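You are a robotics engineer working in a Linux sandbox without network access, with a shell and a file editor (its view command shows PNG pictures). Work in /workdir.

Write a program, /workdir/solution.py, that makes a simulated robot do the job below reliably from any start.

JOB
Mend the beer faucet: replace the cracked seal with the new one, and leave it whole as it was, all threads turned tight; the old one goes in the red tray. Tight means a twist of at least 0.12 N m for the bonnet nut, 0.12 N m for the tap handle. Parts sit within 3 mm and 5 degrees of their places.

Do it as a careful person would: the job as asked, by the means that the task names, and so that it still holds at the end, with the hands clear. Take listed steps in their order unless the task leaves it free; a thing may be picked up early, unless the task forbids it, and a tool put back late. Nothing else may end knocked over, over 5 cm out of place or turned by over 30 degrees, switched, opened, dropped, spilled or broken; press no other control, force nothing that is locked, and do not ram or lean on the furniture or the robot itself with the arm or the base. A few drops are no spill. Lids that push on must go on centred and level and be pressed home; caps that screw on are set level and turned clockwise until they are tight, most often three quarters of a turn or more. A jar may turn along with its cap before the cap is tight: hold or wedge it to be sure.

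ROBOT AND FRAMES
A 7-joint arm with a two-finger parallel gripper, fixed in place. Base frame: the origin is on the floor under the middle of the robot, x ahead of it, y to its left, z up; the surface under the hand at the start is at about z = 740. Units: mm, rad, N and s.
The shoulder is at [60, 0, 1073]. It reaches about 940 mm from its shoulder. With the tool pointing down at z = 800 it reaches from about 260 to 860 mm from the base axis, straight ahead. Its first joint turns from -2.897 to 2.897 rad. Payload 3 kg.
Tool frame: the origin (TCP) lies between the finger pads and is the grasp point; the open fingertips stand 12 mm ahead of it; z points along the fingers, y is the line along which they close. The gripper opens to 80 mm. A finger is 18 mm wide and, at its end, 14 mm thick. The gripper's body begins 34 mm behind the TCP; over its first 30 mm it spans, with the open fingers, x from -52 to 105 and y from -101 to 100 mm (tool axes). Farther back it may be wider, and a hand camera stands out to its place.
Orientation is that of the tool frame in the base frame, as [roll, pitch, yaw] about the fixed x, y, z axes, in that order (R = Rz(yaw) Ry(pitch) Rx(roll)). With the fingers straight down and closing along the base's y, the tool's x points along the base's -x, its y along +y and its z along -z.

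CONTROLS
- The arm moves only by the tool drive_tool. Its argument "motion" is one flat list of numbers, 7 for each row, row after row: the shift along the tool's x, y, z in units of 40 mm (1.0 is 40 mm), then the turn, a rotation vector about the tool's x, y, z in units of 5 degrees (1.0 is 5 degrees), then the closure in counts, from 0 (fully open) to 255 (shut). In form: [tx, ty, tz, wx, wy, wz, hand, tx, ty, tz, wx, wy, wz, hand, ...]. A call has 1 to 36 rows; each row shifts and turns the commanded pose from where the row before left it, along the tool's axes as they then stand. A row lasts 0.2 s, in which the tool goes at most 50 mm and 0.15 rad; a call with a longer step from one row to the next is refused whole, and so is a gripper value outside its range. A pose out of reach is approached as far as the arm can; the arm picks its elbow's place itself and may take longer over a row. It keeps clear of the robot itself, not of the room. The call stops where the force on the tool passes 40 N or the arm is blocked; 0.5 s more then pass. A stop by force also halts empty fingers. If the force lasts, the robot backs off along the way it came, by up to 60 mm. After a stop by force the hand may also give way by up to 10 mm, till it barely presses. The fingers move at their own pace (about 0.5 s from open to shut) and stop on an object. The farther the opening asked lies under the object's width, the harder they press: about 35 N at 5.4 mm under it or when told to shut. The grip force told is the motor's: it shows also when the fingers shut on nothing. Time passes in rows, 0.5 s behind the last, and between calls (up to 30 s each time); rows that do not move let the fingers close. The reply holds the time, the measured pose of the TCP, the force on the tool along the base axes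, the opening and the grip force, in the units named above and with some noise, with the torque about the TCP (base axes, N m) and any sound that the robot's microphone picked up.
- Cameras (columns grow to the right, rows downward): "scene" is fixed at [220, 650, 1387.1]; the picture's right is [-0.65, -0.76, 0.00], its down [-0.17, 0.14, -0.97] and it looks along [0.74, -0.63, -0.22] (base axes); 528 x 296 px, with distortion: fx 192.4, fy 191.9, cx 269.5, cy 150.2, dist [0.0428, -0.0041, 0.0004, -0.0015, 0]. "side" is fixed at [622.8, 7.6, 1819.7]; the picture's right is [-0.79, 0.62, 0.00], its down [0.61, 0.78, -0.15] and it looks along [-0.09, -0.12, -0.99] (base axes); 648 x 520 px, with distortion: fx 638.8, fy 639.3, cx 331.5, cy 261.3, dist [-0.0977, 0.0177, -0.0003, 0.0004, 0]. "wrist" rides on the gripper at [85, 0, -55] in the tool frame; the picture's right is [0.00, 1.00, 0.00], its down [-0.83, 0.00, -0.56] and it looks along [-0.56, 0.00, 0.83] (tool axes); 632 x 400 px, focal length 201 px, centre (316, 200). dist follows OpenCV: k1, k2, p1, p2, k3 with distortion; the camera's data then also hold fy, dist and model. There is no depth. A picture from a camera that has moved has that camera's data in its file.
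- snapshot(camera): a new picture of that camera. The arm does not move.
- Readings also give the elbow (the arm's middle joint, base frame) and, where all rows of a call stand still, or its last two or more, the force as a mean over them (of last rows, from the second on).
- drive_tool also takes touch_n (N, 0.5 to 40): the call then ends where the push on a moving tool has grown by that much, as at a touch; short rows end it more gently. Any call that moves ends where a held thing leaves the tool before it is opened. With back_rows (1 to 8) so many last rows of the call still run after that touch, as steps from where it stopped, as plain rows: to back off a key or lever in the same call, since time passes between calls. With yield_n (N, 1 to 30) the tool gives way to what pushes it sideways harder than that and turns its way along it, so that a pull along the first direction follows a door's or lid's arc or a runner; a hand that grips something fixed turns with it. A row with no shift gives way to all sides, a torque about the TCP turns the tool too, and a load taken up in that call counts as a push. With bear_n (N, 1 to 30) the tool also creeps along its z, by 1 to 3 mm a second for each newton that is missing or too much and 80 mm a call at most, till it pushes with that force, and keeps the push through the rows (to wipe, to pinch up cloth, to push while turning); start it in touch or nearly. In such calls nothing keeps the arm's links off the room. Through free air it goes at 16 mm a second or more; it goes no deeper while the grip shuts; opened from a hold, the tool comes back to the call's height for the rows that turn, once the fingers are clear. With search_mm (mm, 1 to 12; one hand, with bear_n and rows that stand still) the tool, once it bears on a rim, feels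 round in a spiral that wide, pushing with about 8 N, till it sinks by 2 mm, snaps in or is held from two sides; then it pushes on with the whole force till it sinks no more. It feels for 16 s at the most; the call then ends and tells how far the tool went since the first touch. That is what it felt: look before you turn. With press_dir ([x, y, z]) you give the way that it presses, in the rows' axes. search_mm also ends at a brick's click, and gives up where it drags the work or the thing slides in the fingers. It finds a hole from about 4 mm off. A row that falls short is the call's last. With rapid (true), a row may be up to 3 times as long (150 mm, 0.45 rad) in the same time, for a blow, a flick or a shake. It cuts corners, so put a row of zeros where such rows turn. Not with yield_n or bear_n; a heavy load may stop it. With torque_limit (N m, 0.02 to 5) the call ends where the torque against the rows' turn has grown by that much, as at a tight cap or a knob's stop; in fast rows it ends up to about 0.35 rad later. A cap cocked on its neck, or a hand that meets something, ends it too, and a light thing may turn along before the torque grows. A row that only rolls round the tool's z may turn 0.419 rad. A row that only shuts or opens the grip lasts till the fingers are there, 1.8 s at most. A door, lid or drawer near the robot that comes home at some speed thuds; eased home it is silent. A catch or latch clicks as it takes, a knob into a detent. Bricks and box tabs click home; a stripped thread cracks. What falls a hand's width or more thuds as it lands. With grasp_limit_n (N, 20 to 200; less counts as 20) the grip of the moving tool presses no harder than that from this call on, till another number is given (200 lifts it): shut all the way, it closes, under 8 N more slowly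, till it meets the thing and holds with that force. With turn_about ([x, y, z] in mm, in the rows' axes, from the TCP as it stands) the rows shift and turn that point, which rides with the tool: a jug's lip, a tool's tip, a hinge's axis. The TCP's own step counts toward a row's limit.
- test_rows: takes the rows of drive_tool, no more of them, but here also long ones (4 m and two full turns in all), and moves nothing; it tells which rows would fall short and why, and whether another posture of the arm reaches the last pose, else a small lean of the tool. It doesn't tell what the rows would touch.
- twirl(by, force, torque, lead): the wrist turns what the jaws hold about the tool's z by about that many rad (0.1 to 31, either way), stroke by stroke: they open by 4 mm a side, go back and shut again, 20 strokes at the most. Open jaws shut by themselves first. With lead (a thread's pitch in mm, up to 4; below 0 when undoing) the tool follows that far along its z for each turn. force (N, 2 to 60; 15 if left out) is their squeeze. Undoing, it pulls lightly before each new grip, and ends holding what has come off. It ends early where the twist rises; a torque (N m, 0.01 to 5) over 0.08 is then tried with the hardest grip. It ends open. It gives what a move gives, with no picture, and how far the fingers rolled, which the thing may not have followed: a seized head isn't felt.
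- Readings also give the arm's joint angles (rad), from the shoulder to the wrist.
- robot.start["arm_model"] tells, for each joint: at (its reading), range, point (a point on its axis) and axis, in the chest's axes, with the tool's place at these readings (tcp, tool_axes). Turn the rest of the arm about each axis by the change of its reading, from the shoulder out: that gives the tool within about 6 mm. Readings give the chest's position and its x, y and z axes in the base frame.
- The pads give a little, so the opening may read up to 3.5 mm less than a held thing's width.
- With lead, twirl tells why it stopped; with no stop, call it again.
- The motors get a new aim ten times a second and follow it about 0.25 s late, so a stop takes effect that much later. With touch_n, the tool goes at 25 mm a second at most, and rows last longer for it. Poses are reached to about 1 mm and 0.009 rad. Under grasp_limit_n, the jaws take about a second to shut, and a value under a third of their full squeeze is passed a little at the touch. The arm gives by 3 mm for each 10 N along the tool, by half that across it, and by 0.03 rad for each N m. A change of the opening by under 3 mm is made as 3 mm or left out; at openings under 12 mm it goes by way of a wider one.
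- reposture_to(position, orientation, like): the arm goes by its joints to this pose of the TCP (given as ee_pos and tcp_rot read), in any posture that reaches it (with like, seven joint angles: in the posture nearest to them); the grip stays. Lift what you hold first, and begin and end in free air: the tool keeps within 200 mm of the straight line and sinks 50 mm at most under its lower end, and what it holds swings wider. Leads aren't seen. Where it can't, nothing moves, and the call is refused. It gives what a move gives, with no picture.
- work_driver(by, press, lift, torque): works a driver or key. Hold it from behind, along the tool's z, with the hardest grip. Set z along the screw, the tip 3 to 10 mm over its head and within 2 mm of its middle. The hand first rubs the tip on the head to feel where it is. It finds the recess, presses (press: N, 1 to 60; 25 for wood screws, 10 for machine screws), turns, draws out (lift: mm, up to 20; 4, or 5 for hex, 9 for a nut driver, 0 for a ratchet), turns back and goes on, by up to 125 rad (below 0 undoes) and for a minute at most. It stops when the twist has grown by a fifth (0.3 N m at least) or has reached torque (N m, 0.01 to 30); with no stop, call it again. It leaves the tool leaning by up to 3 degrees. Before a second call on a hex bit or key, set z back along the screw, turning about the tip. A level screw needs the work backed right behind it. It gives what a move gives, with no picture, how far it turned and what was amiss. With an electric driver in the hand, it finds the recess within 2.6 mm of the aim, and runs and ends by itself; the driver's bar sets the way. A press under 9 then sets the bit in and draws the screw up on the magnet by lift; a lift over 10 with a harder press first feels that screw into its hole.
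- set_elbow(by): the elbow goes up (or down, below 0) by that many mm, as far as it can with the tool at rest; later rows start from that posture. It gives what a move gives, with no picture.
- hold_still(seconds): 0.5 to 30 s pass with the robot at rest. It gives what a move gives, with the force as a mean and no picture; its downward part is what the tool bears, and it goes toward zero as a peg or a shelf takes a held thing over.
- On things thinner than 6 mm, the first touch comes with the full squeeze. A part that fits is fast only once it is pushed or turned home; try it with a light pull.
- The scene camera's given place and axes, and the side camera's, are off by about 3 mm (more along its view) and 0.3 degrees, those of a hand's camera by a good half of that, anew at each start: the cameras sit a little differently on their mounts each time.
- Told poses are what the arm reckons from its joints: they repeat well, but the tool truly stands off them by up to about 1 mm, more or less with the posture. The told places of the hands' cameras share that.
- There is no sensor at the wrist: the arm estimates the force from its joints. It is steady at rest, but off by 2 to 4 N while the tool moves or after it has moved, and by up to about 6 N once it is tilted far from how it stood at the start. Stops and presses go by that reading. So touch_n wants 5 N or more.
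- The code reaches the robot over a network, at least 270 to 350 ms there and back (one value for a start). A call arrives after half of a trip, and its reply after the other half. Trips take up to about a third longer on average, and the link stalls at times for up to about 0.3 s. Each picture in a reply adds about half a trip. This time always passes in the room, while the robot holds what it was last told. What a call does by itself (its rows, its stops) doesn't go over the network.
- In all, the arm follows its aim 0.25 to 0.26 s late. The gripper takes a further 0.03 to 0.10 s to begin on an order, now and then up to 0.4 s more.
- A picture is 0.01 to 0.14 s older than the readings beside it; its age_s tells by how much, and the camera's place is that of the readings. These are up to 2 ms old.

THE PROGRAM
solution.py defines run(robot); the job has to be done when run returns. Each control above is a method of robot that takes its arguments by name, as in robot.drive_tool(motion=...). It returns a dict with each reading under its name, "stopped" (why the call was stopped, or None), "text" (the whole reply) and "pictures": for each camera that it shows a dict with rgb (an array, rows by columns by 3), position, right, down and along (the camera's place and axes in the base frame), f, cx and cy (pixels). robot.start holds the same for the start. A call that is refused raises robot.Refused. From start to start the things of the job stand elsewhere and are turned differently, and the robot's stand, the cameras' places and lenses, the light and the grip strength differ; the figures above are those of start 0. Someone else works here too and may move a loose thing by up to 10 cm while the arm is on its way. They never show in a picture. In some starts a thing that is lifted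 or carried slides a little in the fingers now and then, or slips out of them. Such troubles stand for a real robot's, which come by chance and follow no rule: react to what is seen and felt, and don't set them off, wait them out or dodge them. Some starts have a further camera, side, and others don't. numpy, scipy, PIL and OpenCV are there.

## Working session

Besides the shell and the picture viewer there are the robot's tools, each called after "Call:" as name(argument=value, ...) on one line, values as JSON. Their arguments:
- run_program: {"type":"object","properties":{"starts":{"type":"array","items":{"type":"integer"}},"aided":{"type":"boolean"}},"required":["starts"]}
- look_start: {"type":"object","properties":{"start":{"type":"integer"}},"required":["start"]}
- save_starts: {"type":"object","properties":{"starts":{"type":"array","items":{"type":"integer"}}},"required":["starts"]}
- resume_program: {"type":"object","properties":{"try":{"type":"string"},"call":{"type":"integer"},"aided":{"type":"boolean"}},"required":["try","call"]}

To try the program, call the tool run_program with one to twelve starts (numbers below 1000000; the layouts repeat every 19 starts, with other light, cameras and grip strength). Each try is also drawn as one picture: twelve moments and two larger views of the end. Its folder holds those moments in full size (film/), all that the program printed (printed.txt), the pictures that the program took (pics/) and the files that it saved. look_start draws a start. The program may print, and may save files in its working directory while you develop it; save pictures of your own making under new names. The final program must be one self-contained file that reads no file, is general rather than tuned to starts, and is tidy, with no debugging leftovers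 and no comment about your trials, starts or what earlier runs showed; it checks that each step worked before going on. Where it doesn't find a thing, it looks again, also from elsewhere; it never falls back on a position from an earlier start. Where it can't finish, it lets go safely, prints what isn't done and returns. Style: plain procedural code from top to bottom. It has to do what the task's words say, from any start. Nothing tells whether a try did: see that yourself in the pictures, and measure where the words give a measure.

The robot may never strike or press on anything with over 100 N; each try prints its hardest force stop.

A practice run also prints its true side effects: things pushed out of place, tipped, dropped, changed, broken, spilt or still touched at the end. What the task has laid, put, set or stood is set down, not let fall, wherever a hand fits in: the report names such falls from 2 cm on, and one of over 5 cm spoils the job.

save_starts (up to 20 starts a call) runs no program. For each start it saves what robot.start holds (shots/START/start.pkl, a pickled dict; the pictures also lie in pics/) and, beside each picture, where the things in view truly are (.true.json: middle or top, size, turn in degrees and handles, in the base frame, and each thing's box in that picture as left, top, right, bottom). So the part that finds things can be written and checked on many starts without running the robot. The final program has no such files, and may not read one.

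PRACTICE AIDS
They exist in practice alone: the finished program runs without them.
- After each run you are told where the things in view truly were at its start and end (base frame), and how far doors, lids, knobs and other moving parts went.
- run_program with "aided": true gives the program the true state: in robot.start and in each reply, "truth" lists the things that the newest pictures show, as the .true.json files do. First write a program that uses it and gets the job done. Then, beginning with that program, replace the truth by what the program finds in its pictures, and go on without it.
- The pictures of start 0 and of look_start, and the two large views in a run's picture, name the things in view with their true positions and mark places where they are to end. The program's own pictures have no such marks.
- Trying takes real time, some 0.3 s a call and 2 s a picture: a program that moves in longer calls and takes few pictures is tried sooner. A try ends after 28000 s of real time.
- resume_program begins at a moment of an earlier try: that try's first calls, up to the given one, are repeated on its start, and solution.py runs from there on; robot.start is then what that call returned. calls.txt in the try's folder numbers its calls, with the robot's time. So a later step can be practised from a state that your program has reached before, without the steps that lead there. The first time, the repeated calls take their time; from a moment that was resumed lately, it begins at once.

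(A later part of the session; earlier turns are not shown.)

View /workdir/v/m_side_0.png

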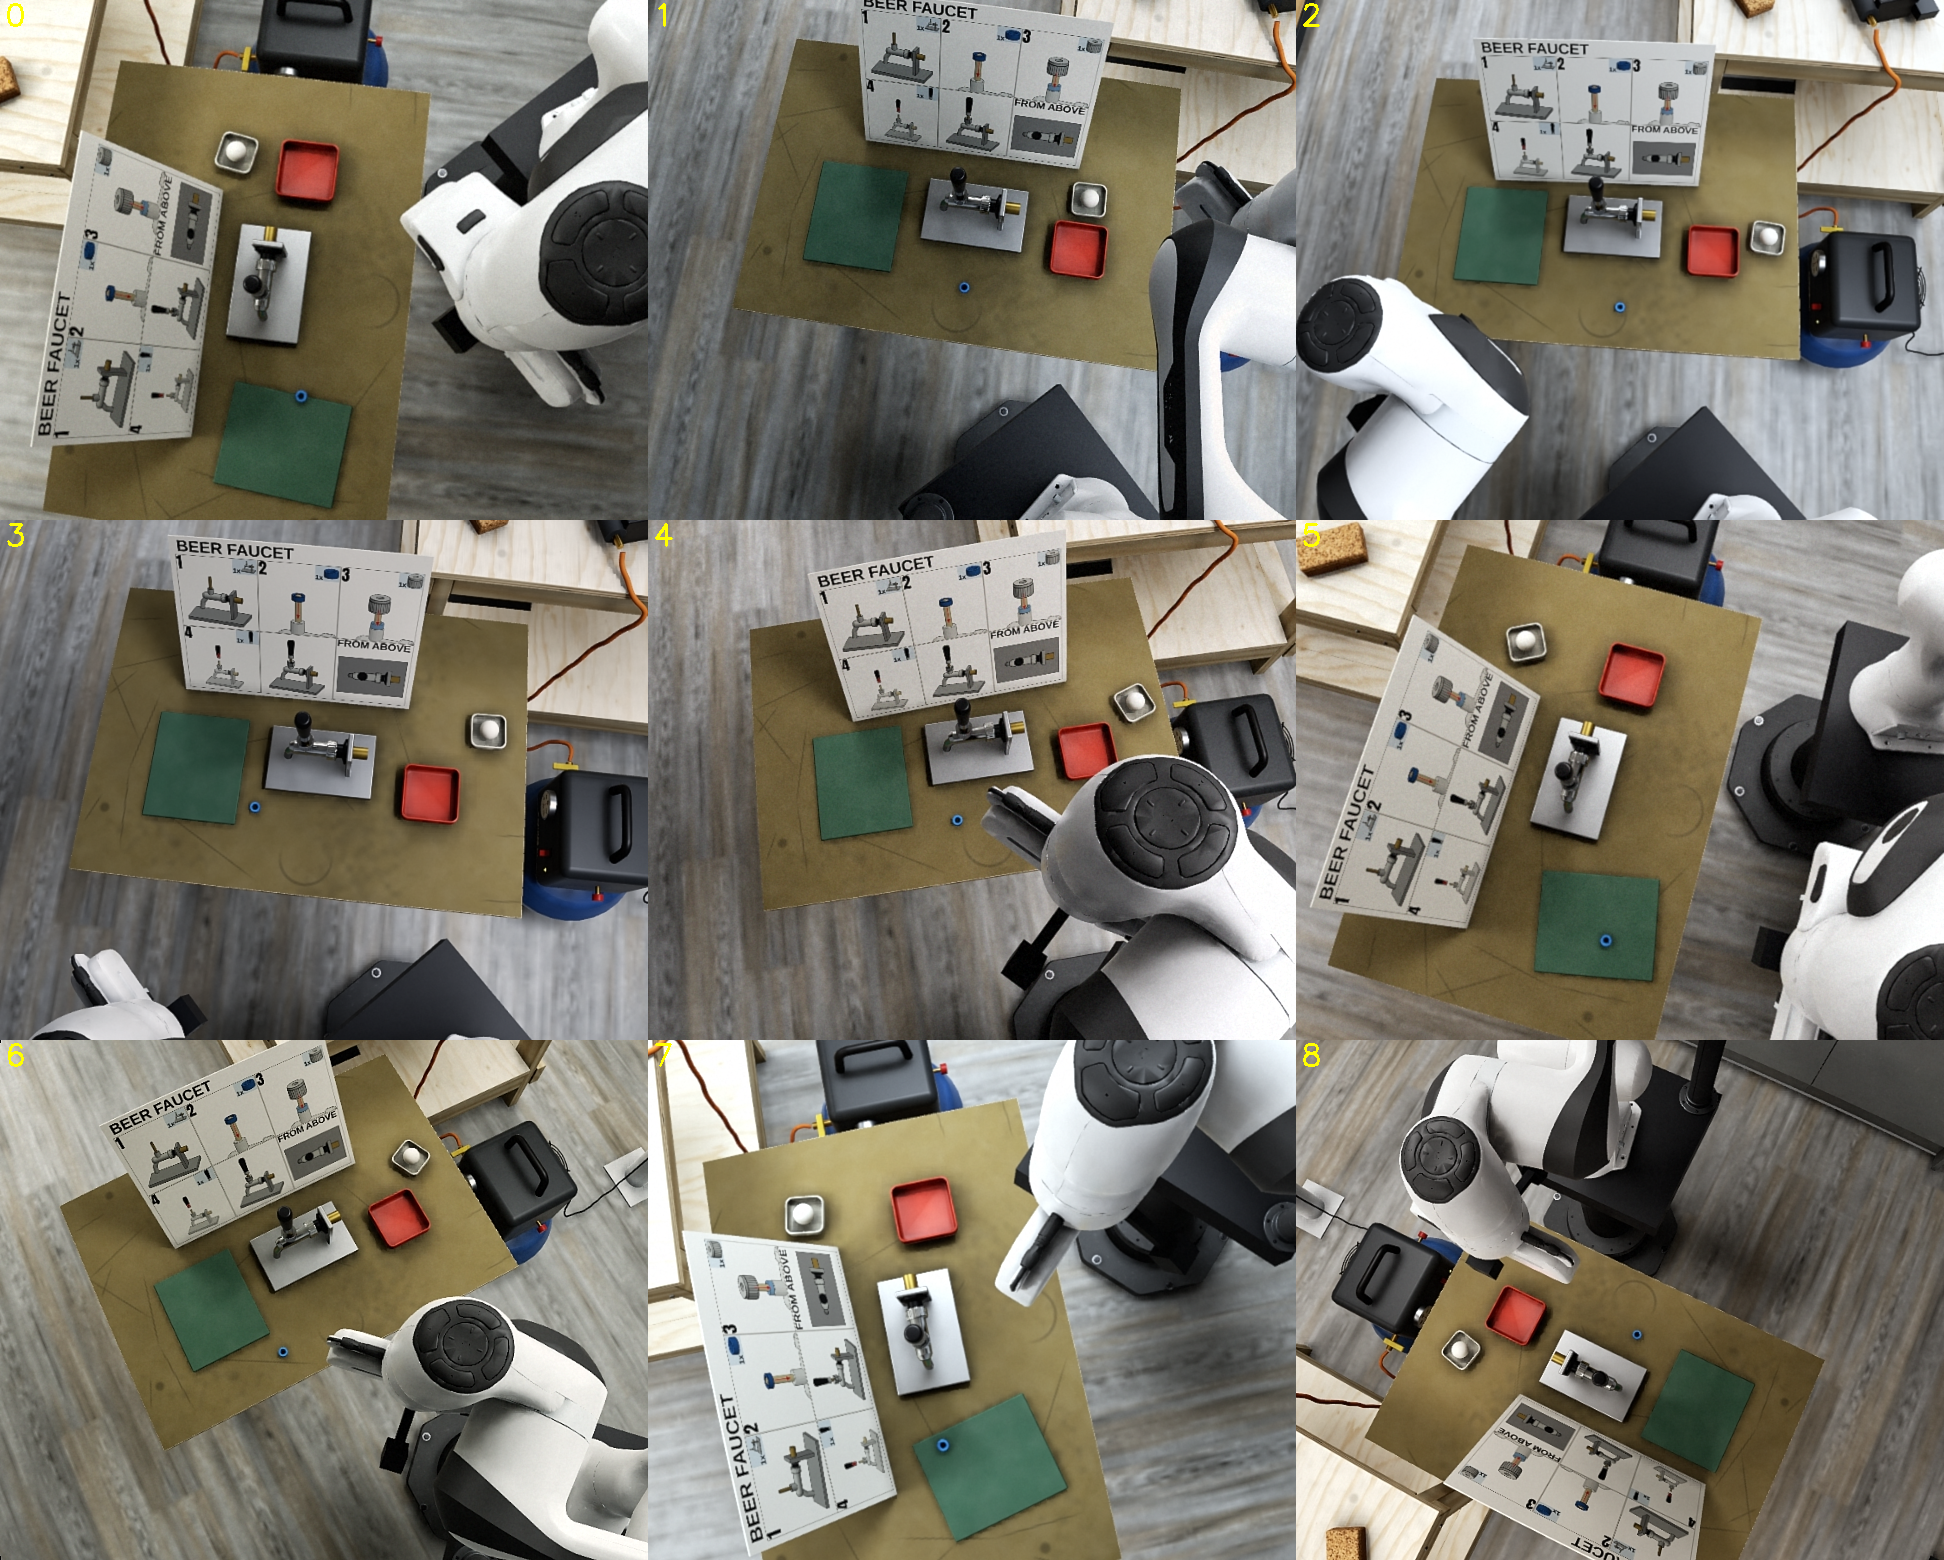

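View /workdir/v/m_wrist_0.png

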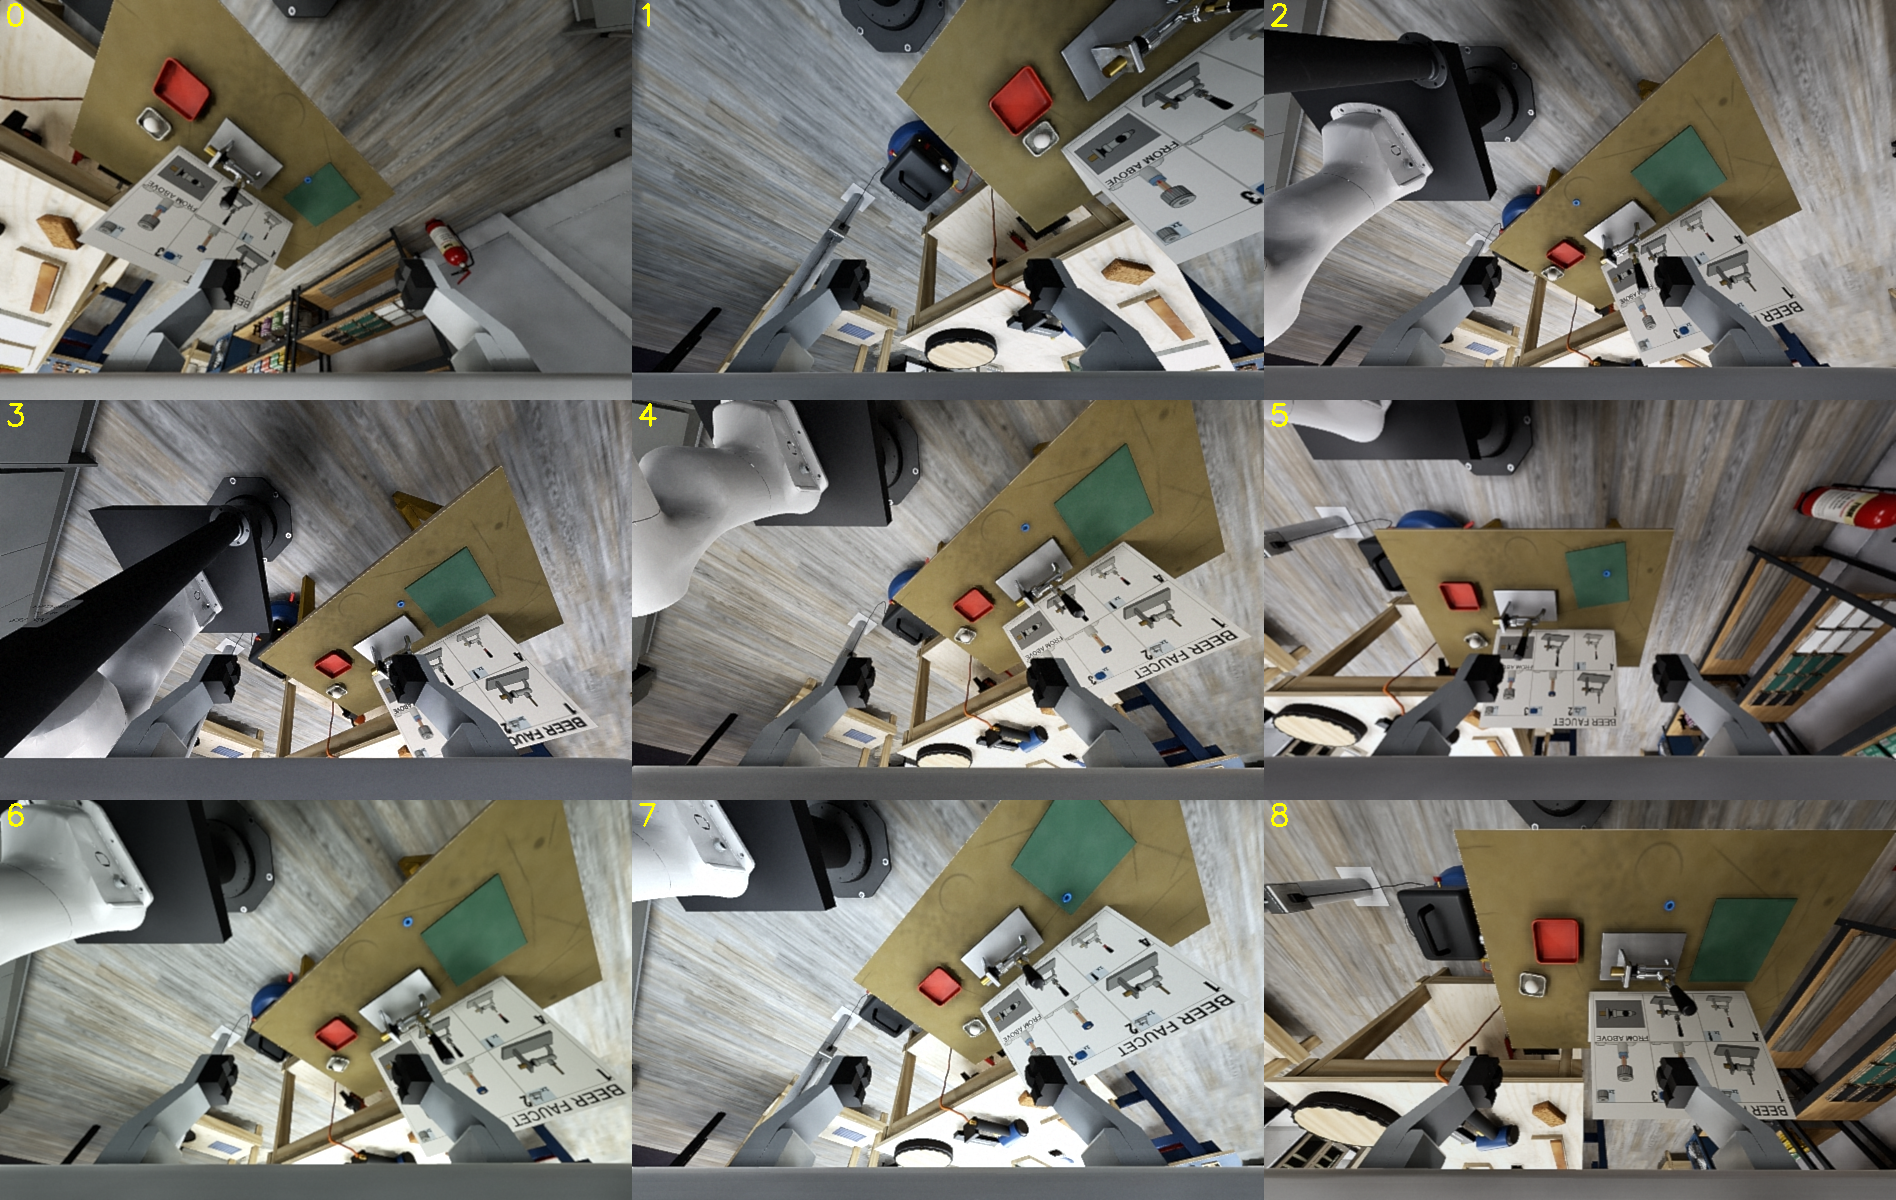

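View /workdir/v/m_side_1.png

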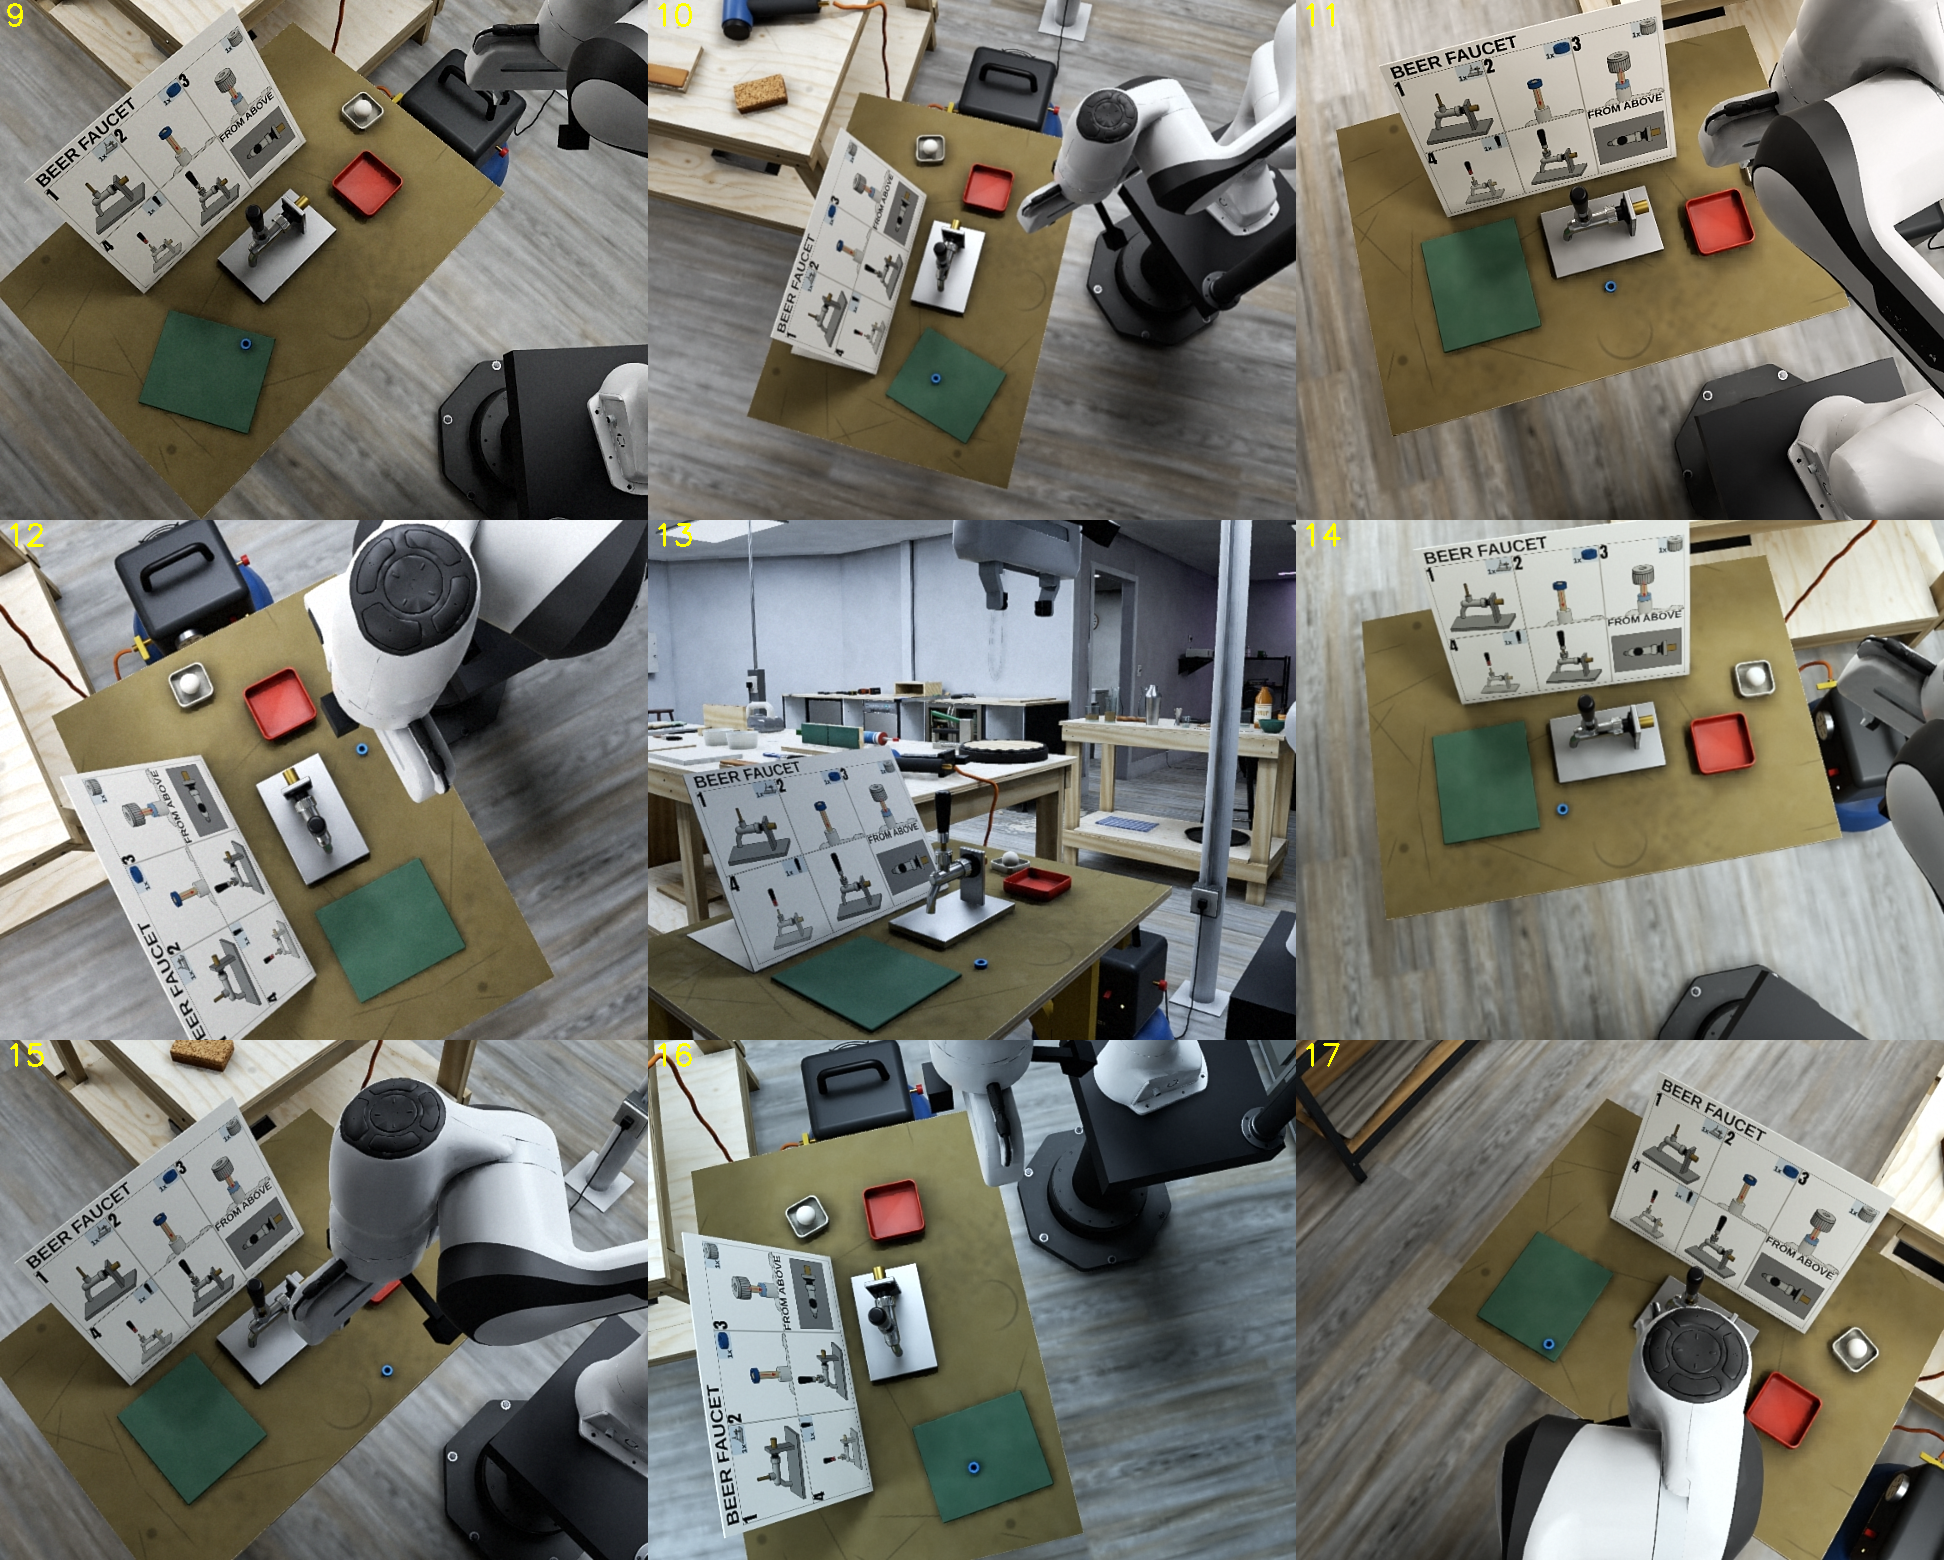

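```bash
cd /workdir; cat > lib.py <<'E'
import numpy as np, cv2
from scipy.spatial.transform import Rotation as Rot

def pose(r):
    return np.array(r["ee_pos"], float), Rot.from_euler("xyz", r["tcp_rot"]).as_matrix()

def down(yaw, tilt=0.0):
    """fingers down; camera looks toward heading yaw; tilt>0 leans the fingers toward that heading"""
    R0 = np.diag([-1.0, 1.0, -1.0])
    return Rot.from_euler("z", yaw).as_matrix() @ Rot.from_euler("y", -tilt).as_matrix() @ R0

def rows_to(p0, R0, p1, R1, hand, step=40.0, turn=0.13):
    rv = Rot.from_matrix(R0.T @ R1).as_rotvec()
    n = int(max(1, np.ceil(np.linalg.norm(p1 - p0) / step), np.ceil(np.linalg.norm(rv) / turn)))
    rows = []
    R = R0
    for i in range(n):
        rows.append(list(R.T @ (p1 - p0) / n / 40.0) + list(np.degrees(rv / n) / 5.0) + [hand])
        R = R @ Rot.from_rotvec(rv / n).as_matrix()
    return rows

S = {}
def call(robot, name, **kw):
    r = getattr(robot, name)(**kw)
    S["r"] = r
    return r

def move(robot, p, R=None, hand=None, step=40.0, turn=0.13, **kw):
    p0, R0 = pose(S["r"])
    if R is None: R = R0
    if hand is None: hand = S.get("hand", 0)
    S["hand"] = hand
    rows = rows_to(p0, R0, np.array(p, float), R, hand, step, turn)
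    for i in range(0, len(rows), 36):
        r = call(robot, "drive_tool", motion=[float(x) for row in rows[i:i + 36] for x in row], **kw)
        if r["stopped"]: break
    return r

def brief(r):
    return " | ".join(l for l in r["text"].split("\n") if not l.startswith(("chest", "elbow", "pictures")))

def thing(r, name):
    for t in r["truth"]:
        if t["name"] == name: return t
E
cat > body.py <<'E'
def run(robot):
    S["r"] = robot.start
    print(robot.start["truth"])
    n = thing(robot.start, "bonnet nut")
    c = np.array(n["centre"]); yaw = np.radians(n["yaw"] + 90)
    f = np.array([np.cos(yaw), np.sin(yaw), 0]); l = np.array([-f[1], f[0], 0]); z = np.array([0, 0, 1.0])
    c[2] = 0
    for p, R in [(c - 60 * f + 1100 * z, down(yaw)),
                 (c + 10 * f + 1060 * z + 60*l, down(yaw, 0.3)),
                 (c + 10 * f + 1060 * z - 80*l, down(yaw, 0.3)),
                 (c + 990 * z, down(yaw)),
                 (c - 60 * f + 960 * z, down(yaw, 0.2)),
                 (c - 60 * f + 900 * z, down(yaw, 0.4)),
                 ]:
        r = move(robot, p, R)
        print(p, brief(r), list(r["pictures"]))
        r = call(robot, "snapshot", camera="wrist")
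        print(brief(r), r.keys())
    print(r["truth"])
E
cat lib.py body.py > solution.py
```

```text
(no output)
```

Call:
run_program(starts=[8], aided=true)

```text
start 8: the program crashed; ended at 3 s after 2 calls; force stops 0; side effects: none; picture: runs/003_start8/film.png
truly, at the start (base frame, mm): new seal middle [390.0, 279.0, 744.0], turned 152.0 degrees; bonnet nut middle [505.0, 260.0, 857.0], turned -90.0 degrees; tap handle middle [505.0, 260.0, 923.0], turned -90.0 degrees; faucet scrap top [465.0, 35.0, 744.0], turned -90.0 degrees; red tray middle [465.0, 35.0, 752.0], turned -90.0 degrees; beer faucet middle [505.0, 235.0, 819.0], turned -90.0 degrees
truly, at the end (base frame, mm): new seal middle [390.0, 279.0, 744.0], turned 152.0 degrees; bonnet nut middle [505.0, 260.0, 857.0], turned -90.0 degrees; tap handle middle [505.0, 260.0, 923.0], turned -90.0 degrees; faucet scrap top [465.0, 35.0, 744.0], turned -90.0 degrees; beer faucet middle [505.0, 235.0, 819.0], turned -90.0 degrees; faucet leaflet middle [700.0, 326.0, 873.0], turned -90.0 degrees; bar mat middle [475.0, 460.0, 743.0], turned -90.0 degrees; red tray middle [465.0, 35.0, 752.0], turned -90.0 degrees
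[{'name': 'new seal', 'centre': [390.0, 279.0, 744.0], 'size': [18.0, 18.0, 8.0], 'yaw': 152.0, 'tilt': 0, 'foot_top_z': [740.0, 748.0]}, {'name': 'bonnet nut', 'centre': [505.0, 260.0, 857.0], 'size': [27.0, 27.0, 21.0], 'yaw': -90.0, 'tilt': 0, 'foot_top_z': [847.0, 868.0]}, {'name': 'tap handle', 'centre': [505.0, 260.0, 923.0], 'size': [26.0, 26.0, 82.0], 'yaw': -90.0, 'tilt': 0, 'foot_top_z': [882.0, 964.0]}, {'name': 'faucet scrap', 'top': [465.0, 35.0, 744.0], 'size': [94.0, 94.0], 'yaw': -90.0}, {'name': 'red tray', 'centre': [465.0, 35.0, 752.0], 'size': [100.0, 100.0, 25.0], 'yaw': -90.0, 'tilt': 0, 'foot_top_z': [740.0, 765.0]}, {'name': 'beer faucet', 'centre': [505.0, 235.0, 819.0], 'size': [190.0, 120.0, 158.0], 'yaw': -90.0, 'tilt': 0, 'foot_top_z': [740.0, 898.0]}]
[ 445.  260. 1100.] t: 2.5 | ee_pos: [444.8, 259.3, 1101.1] | tcp_rot: [3.14, 0.002, 3.142] | ft_force: [1.7, -1.4, -1.8] | torque: [0.15, 0.2, -0.09] | grip_width: 80.0 | gripper_force: 0.0 | joint angles: [0.288, -0.286, 0.283, 2.292, 0.087, 1.124, 0.524] | joints allow a turn about the tool's z of: [1.571, -4.363] []
taken dict_keys(['stopped', 'text', 'taken', 'truth', 'pictures'])
Traceback (most recent call last):
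  File "solution.py", line 59, in run
    r = move(robot, p, R)
  File "solution.py", line 29, in move
    p0, R0 = pose(S["r"])
             ~~~~^^^^^^^^
  File "solution.py", line 5, in pose
    return np.array(r["ee_pos"], float), Rot.from_euler("xyz", r["tcp_rot"]).as_matrix()
                    ~^^^^^^^^^^
KeyError: 'ee_pos'
```

```bash
cd /workdir; python3 - <<'E'
s=open('lib.py').read()
s=s.replace('''    S["r"] = r
''','''    if "ee_pos" in r: S["r"] = r
''')
open('lib.py','w').write(s)
E
cat lib.py body.py > solution.py
```

```text
(no output)
```

Call:
run_program(starts=[8], aided=true)

```text
start 8: the program ran to its end; ended at 14 s after 12 calls; force stops 0; side effects: none; picture: runs/004_start8/film.png
truly, at the start (base frame, mm): new seal middle [390.0, 279.0, 744.0], turned 152.0 degrees; bonnet nut middle [505.0, 260.0, 857.0], turned -90.0 degrees; tap handle middle [505.0, 260.0, 923.0], turned -90.0 degrees; faucet scrap top [465.0, 35.0, 744.0], turned -90.0 degrees; red tray middle [465.0, 35.0, 752.0], turned -90.0 degrees; beer faucet middle [505.0, 235.0, 819.0], turned -90.0 degrees
truly, at the end (base frame, mm): new seal middle [390.0, 279.0, 744.0], turned 152.0 degrees; bonnet nut middle [505.0, 260.0, 857.0], turned -90.0 degrees; tap handle middle [505.0, 260.0, 923.0], turned -90.0 degrees; faucet scrap top [465.0, 35.0, 744.0], turned -90.0 degrees; beer faucet middle [505.0, 235.0, 819.0], turned -90.0 degrees; bar mat middle [475.0, 460.0, 743.0], turned -90.0 degrees; faucet leaflet middle [700.0, 326.0, 873.0], turned -90.0 degrees; red tray middle [465.0, 35.0, 752.0], turned -90.0 degrees; table football ball middle [580.0, -35.0, 761.0], turned 168.0 degrees; odds dish middle [580.0, -35.0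, 749.0], turned -102.0 degrees
.4 | ee_pos: [506.2, 260.3, 990.2] | tcp_rot: [3.14, -0.003, 3.141] | ft_force: [1.2, 0.0, -1.2] | torque: [-0.02, 0.07, 0.0] | grip_width: 80.0 | gripper_force: 0.1 | joint angles: [0.253, 0.01, 0.276, 2.279, 0.0, 0.853, 0.527] | joints allow a turn about the tool's z of: [1.396, -4.014] []
taken dict_keys(['stopped', 'text', 'taken', 'truth', 'pictures'])
[445. 260. 960.] t: 11.2 | ee_pos: [444.4, 260.2, 959.9] | tcp_rot: [-3.14, 0.202, -3.14] | ft_force: [1.5, -0.3, -1.7] | torque: [0.0, 0.13, -0.09] | grip_width: 80.0 | gripper_force: 0.0 | joint angles: [0.279, -0.143, 0.339, 2.601, -0.143, 0.517, 0.737] | joints allow a turn about the tool's z of: [1.396, -4.363] []
taken dict_keys(['stopped', 'text', 'taken', 'truth', 'pictures'])
[445. 260. 900.] t: 13.2 | ee_pos: [445.0, 260.2, 900.5] | tcp_rot: [-3.14, 0.4, 3.135] | ft_force: [0.6, -1.5, -1.6] | torque: [0.08, 0.12, 0.01] | grip_width: 80.0 | gripper_force: 0.1 | joint angles: [0.131, 0.021, 0.401, 2.632, -0.977, 0.253, 1.463] | joints allow a turn about the tool's z of: [0.524, -5.061] []
taken dict_keys(['stopped', 'text', 'taken', 'truth', 'pictures'])
[{'name': 'new seal', 'centre': [390.0, 279.0, 744.0], 'size': [18.0, 18.0, 8.0], 'yaw': 152.0, 'tilt': 0, 'foot_top_z': [740.0, 748.0]}, {'name': 'bonnet nut', 'centre': [505.0, 260.0, 857.0], 'size': [27.0, 27.0, 21.0], 'yaw': -90.0, 'tilt': 0, 'foot_top_z': [847.0, 868.0]}, {'name': 'tap handle', 'centre': [505.0, 260.0, 923.0], 'size': [26.0, 26.0, 82.0], 'yaw': -90.0, 'tilt': 0, 'foot_top_z': [882.0, 964.0]}, {'name': 'faucet scrap', 'top': [465.0, 35.0, 744.0], 'size': [94.0, 94.0], 'yaw': -90.0}, {'name': 'beer faucet', 'centre': [505.0, 235.0, 819.0], 'size': [190.0, 120.0, 158.0], 'yaw': -90.0, 'tilt': 0, 'foot_top_z':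 [740.0, 898.0]}, {'name': 'bar mat', 'centre': [475.0, 460.0, 743.0], 'size': [170.0, 200.0, 6.0], 'yaw': -90.0, 'tilt': 0, 'foot_top_z': [740.0, 746.0]}, {'name': 'faucet leaflet', 'centre': [700.0, 326.0, 873.0], 'size': [420.0, 193.0, 265.0], 'yaw': -90.0, 'tilt': 0, 'foot_top_z': [740.0, 1005.0]}, {'name': 'red tray', 'centre': [465.0, 35.0, 752.0], 'size': [100.0, 100.0, 25.0], 'yaw': -90.0, 'tilt': 0, 'foot_top_z': [740.0, 765.0]}, {'name': 'table football ball', 'centre': [580.0, -35.0, 761.0], 'size': [35.0, 35.0, 35.0], 'yaw': 168.0, 'tilt': 0, 'foot_top_z': [744.0, 779.0]}, {'name': 'odds dish', 'centre': [580.0, -35.0, 749.0], 'size': [65.0, 65.0, 18.0], 'yaw': -102.0, 'tilt': 0, 'foot_top_z': [740.0, 758.0]}]
```

```bash
cd /workdir; ls runs/004_start8 runs/004_start8/*/; cat runs/004_start8/calls.txt | cut -c1-200; cat > mg.py <<'E'
import sys, cv2, numpy as np
# usage: mg.py out scale cols [x0,y0,x1,y1] files...
out, sc, cols = sys.argv[1], float(sys.argv[2]), int(sys.argv[3])
fs = sys.argv[4:]; crop=None
if ',' in fs[0]: crop=[int(x) for x in fs[0].split(',')]; fs=fs[1:]
ims=[]
for f in fs:
    im=cv2.imread(f)
    if crop: im=im[crop[1]:crop[3],crop[0]:crop[2]]
    im=cv2.resize(im,None,fx=sc,fy=sc,interpolation=cv2.INTER_CUBIC)
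    if ims: im=cv2.resize(im,ims[0].shape[1::-1])
    cv2.putText(im,'/'.join([f.split('/')[-3][-11:],f.split('/')[-1][:-4]]) if f.count('/')>1 else f,(3,14),0,0.45,(0,255,255),1)
    ims.append(im)
while len(ims)%cols: ims.append(np.zeros_like(ims[0]))
cv2.imwrite(out,np.vstack([np.hstack(ims[j:j+cols]) for j in range(0,len(ims),cols)]))
E
python3 mg.py v/a.png 1.5 2 $(ls runs/004_start8/pics/*wrist.png | tail -6)
```

```text
runs/004_start8:
calls.txt
film
film.png
pics
printed.txt
solution.py

runs/004_start8/film/:
00_0s.png
01_0s.png
02_5s.png
03_5s.png
04_5s.png
05_5s.png
06_11s.png
07_11s.png
08_11s.png
09_11s.png
10_14s.png
11_14s.png

runs/004_start8/pics/:
000_scene.json
000_scene.png
000_side.json
000_side.png
000_wrist.json
000_wrist.png
002_wrist.json
002_wrist.png
005_wrist.json
005_wrist.png
007_wrist.json
007_wrist.png
009_wrist.json
009_wrist.png
012_wrist.json
012_wrist.png
014_wrist.json
014_wrist.png
1 2.5 s drive_tool
2 2.8 s snapshot
3 5.2 s drive_tool
4 5.6 s snapshot
5 7.4 s drive_tool
6 7.7 s snapshot
7 9.4 s drive_tool
8 9.8 s snapshot
9 11.2 s drive_tool
10 11.6 s snapshot
11 13.2 s drive_tool
12 13.6 s snapshot
```

View /workdir/v/a.png

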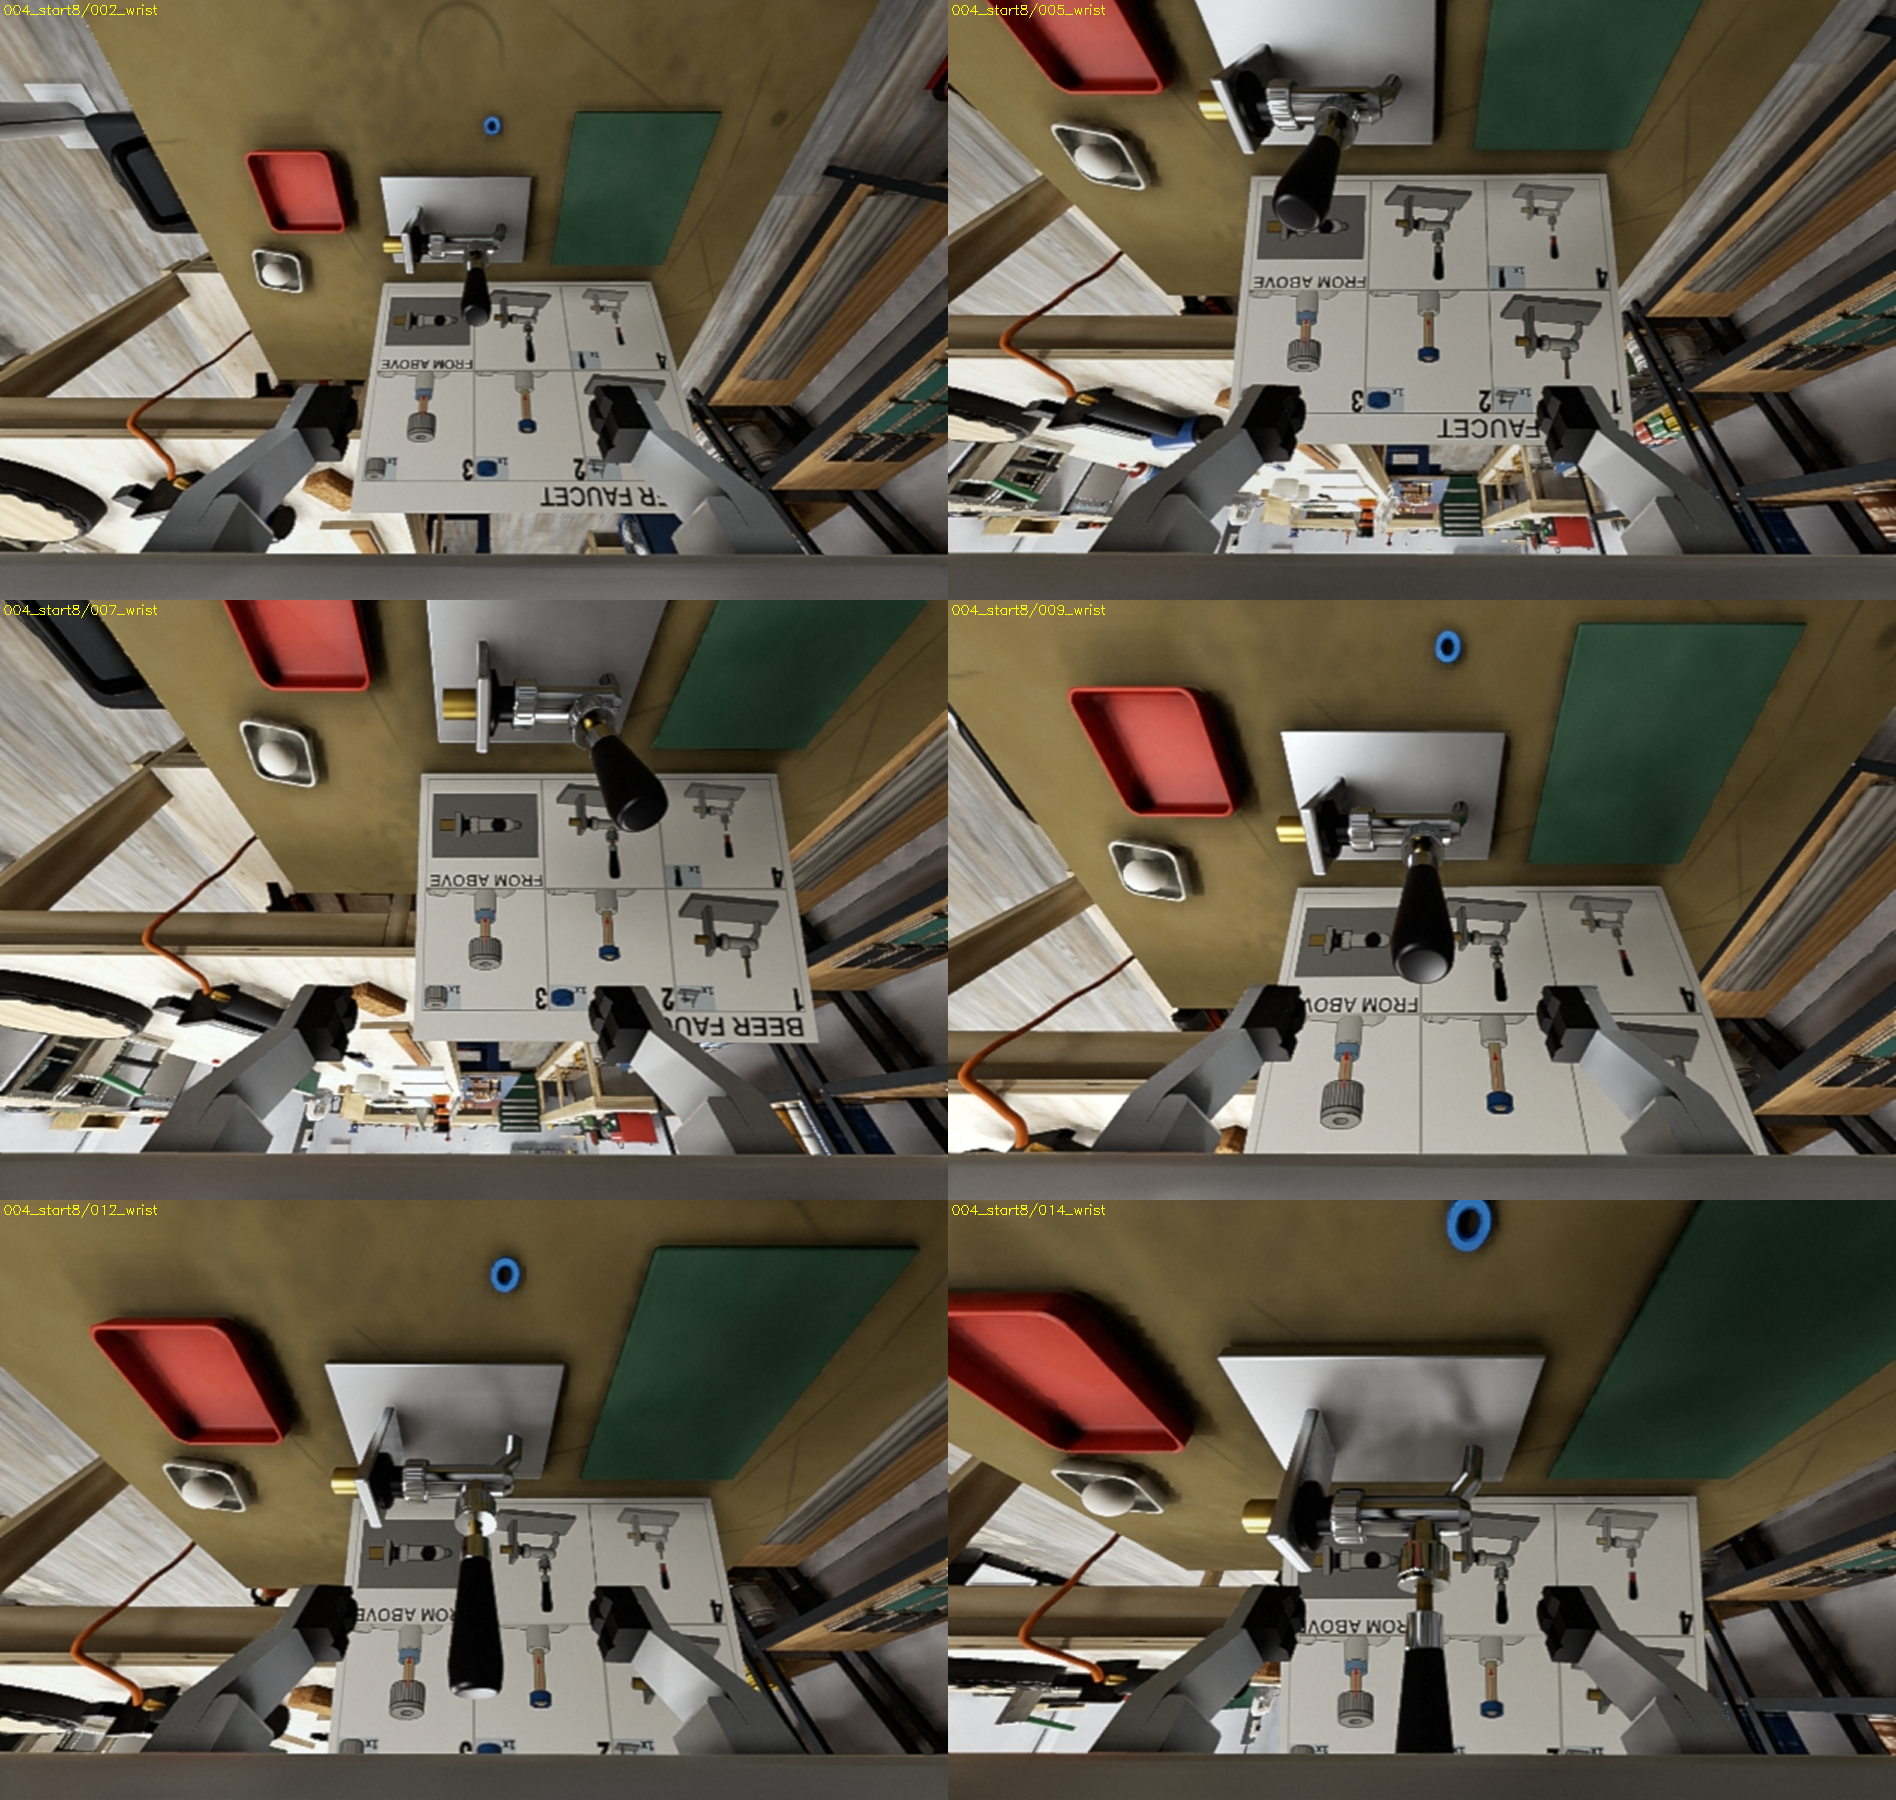

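```bash
cd /workdir; cat > body.py <<'E'
def tr(r, *names):
    for t in r["truth"]:
        if not names or t["name"] in names: print("   ", t["name"], t.get("centre"), t.get("yaw"), t.get("tilt"), t.get("foot_top_z"), t.get("size"))
def run(robot):
    S["r"] = robot.start
    n = thing(robot.start, "bonnet nut")
    c = np.array(n["centre"]); yaw = np.radians(n["yaw"] + 90)
    f = np.array([np.cos(yaw), np.sin(yaw), 0]); l = np.array([-f[1], f[0], 0]); z = np.array([0, 0, 1.0])
    c[2] = 0
    move(robot, c + 1000 * z, down(yaw))
    r = move(robot, c + 950 * z, down(yaw), hand=100, step=15); print(brief(r))
    r = move(robot, c + 950 * z, down(yaw)); print(brief(r))
    r = call(robot, "snapshot", camera="wrist")
    r = move(robot, c + 950 * z, down(yaw), hand=255, grasp_limit_n=30); print(brief(r))
    r = call(robot, "snapshot", camera="wrist")
    for i in range(3):
        r = call(robot, "twirl", by=-6.3, force=30, torque=1.0, lead=-1.5); print(brief(r)); print({k:v for k,v in r.items() if k not in ("text","truth")})
        r = call(robot, "snapshot", camera="wrist"); tr(r, "tap handle", "bonnet nut")
E
cat lib.py body.py > solution.py
```

```text
(no output)
```

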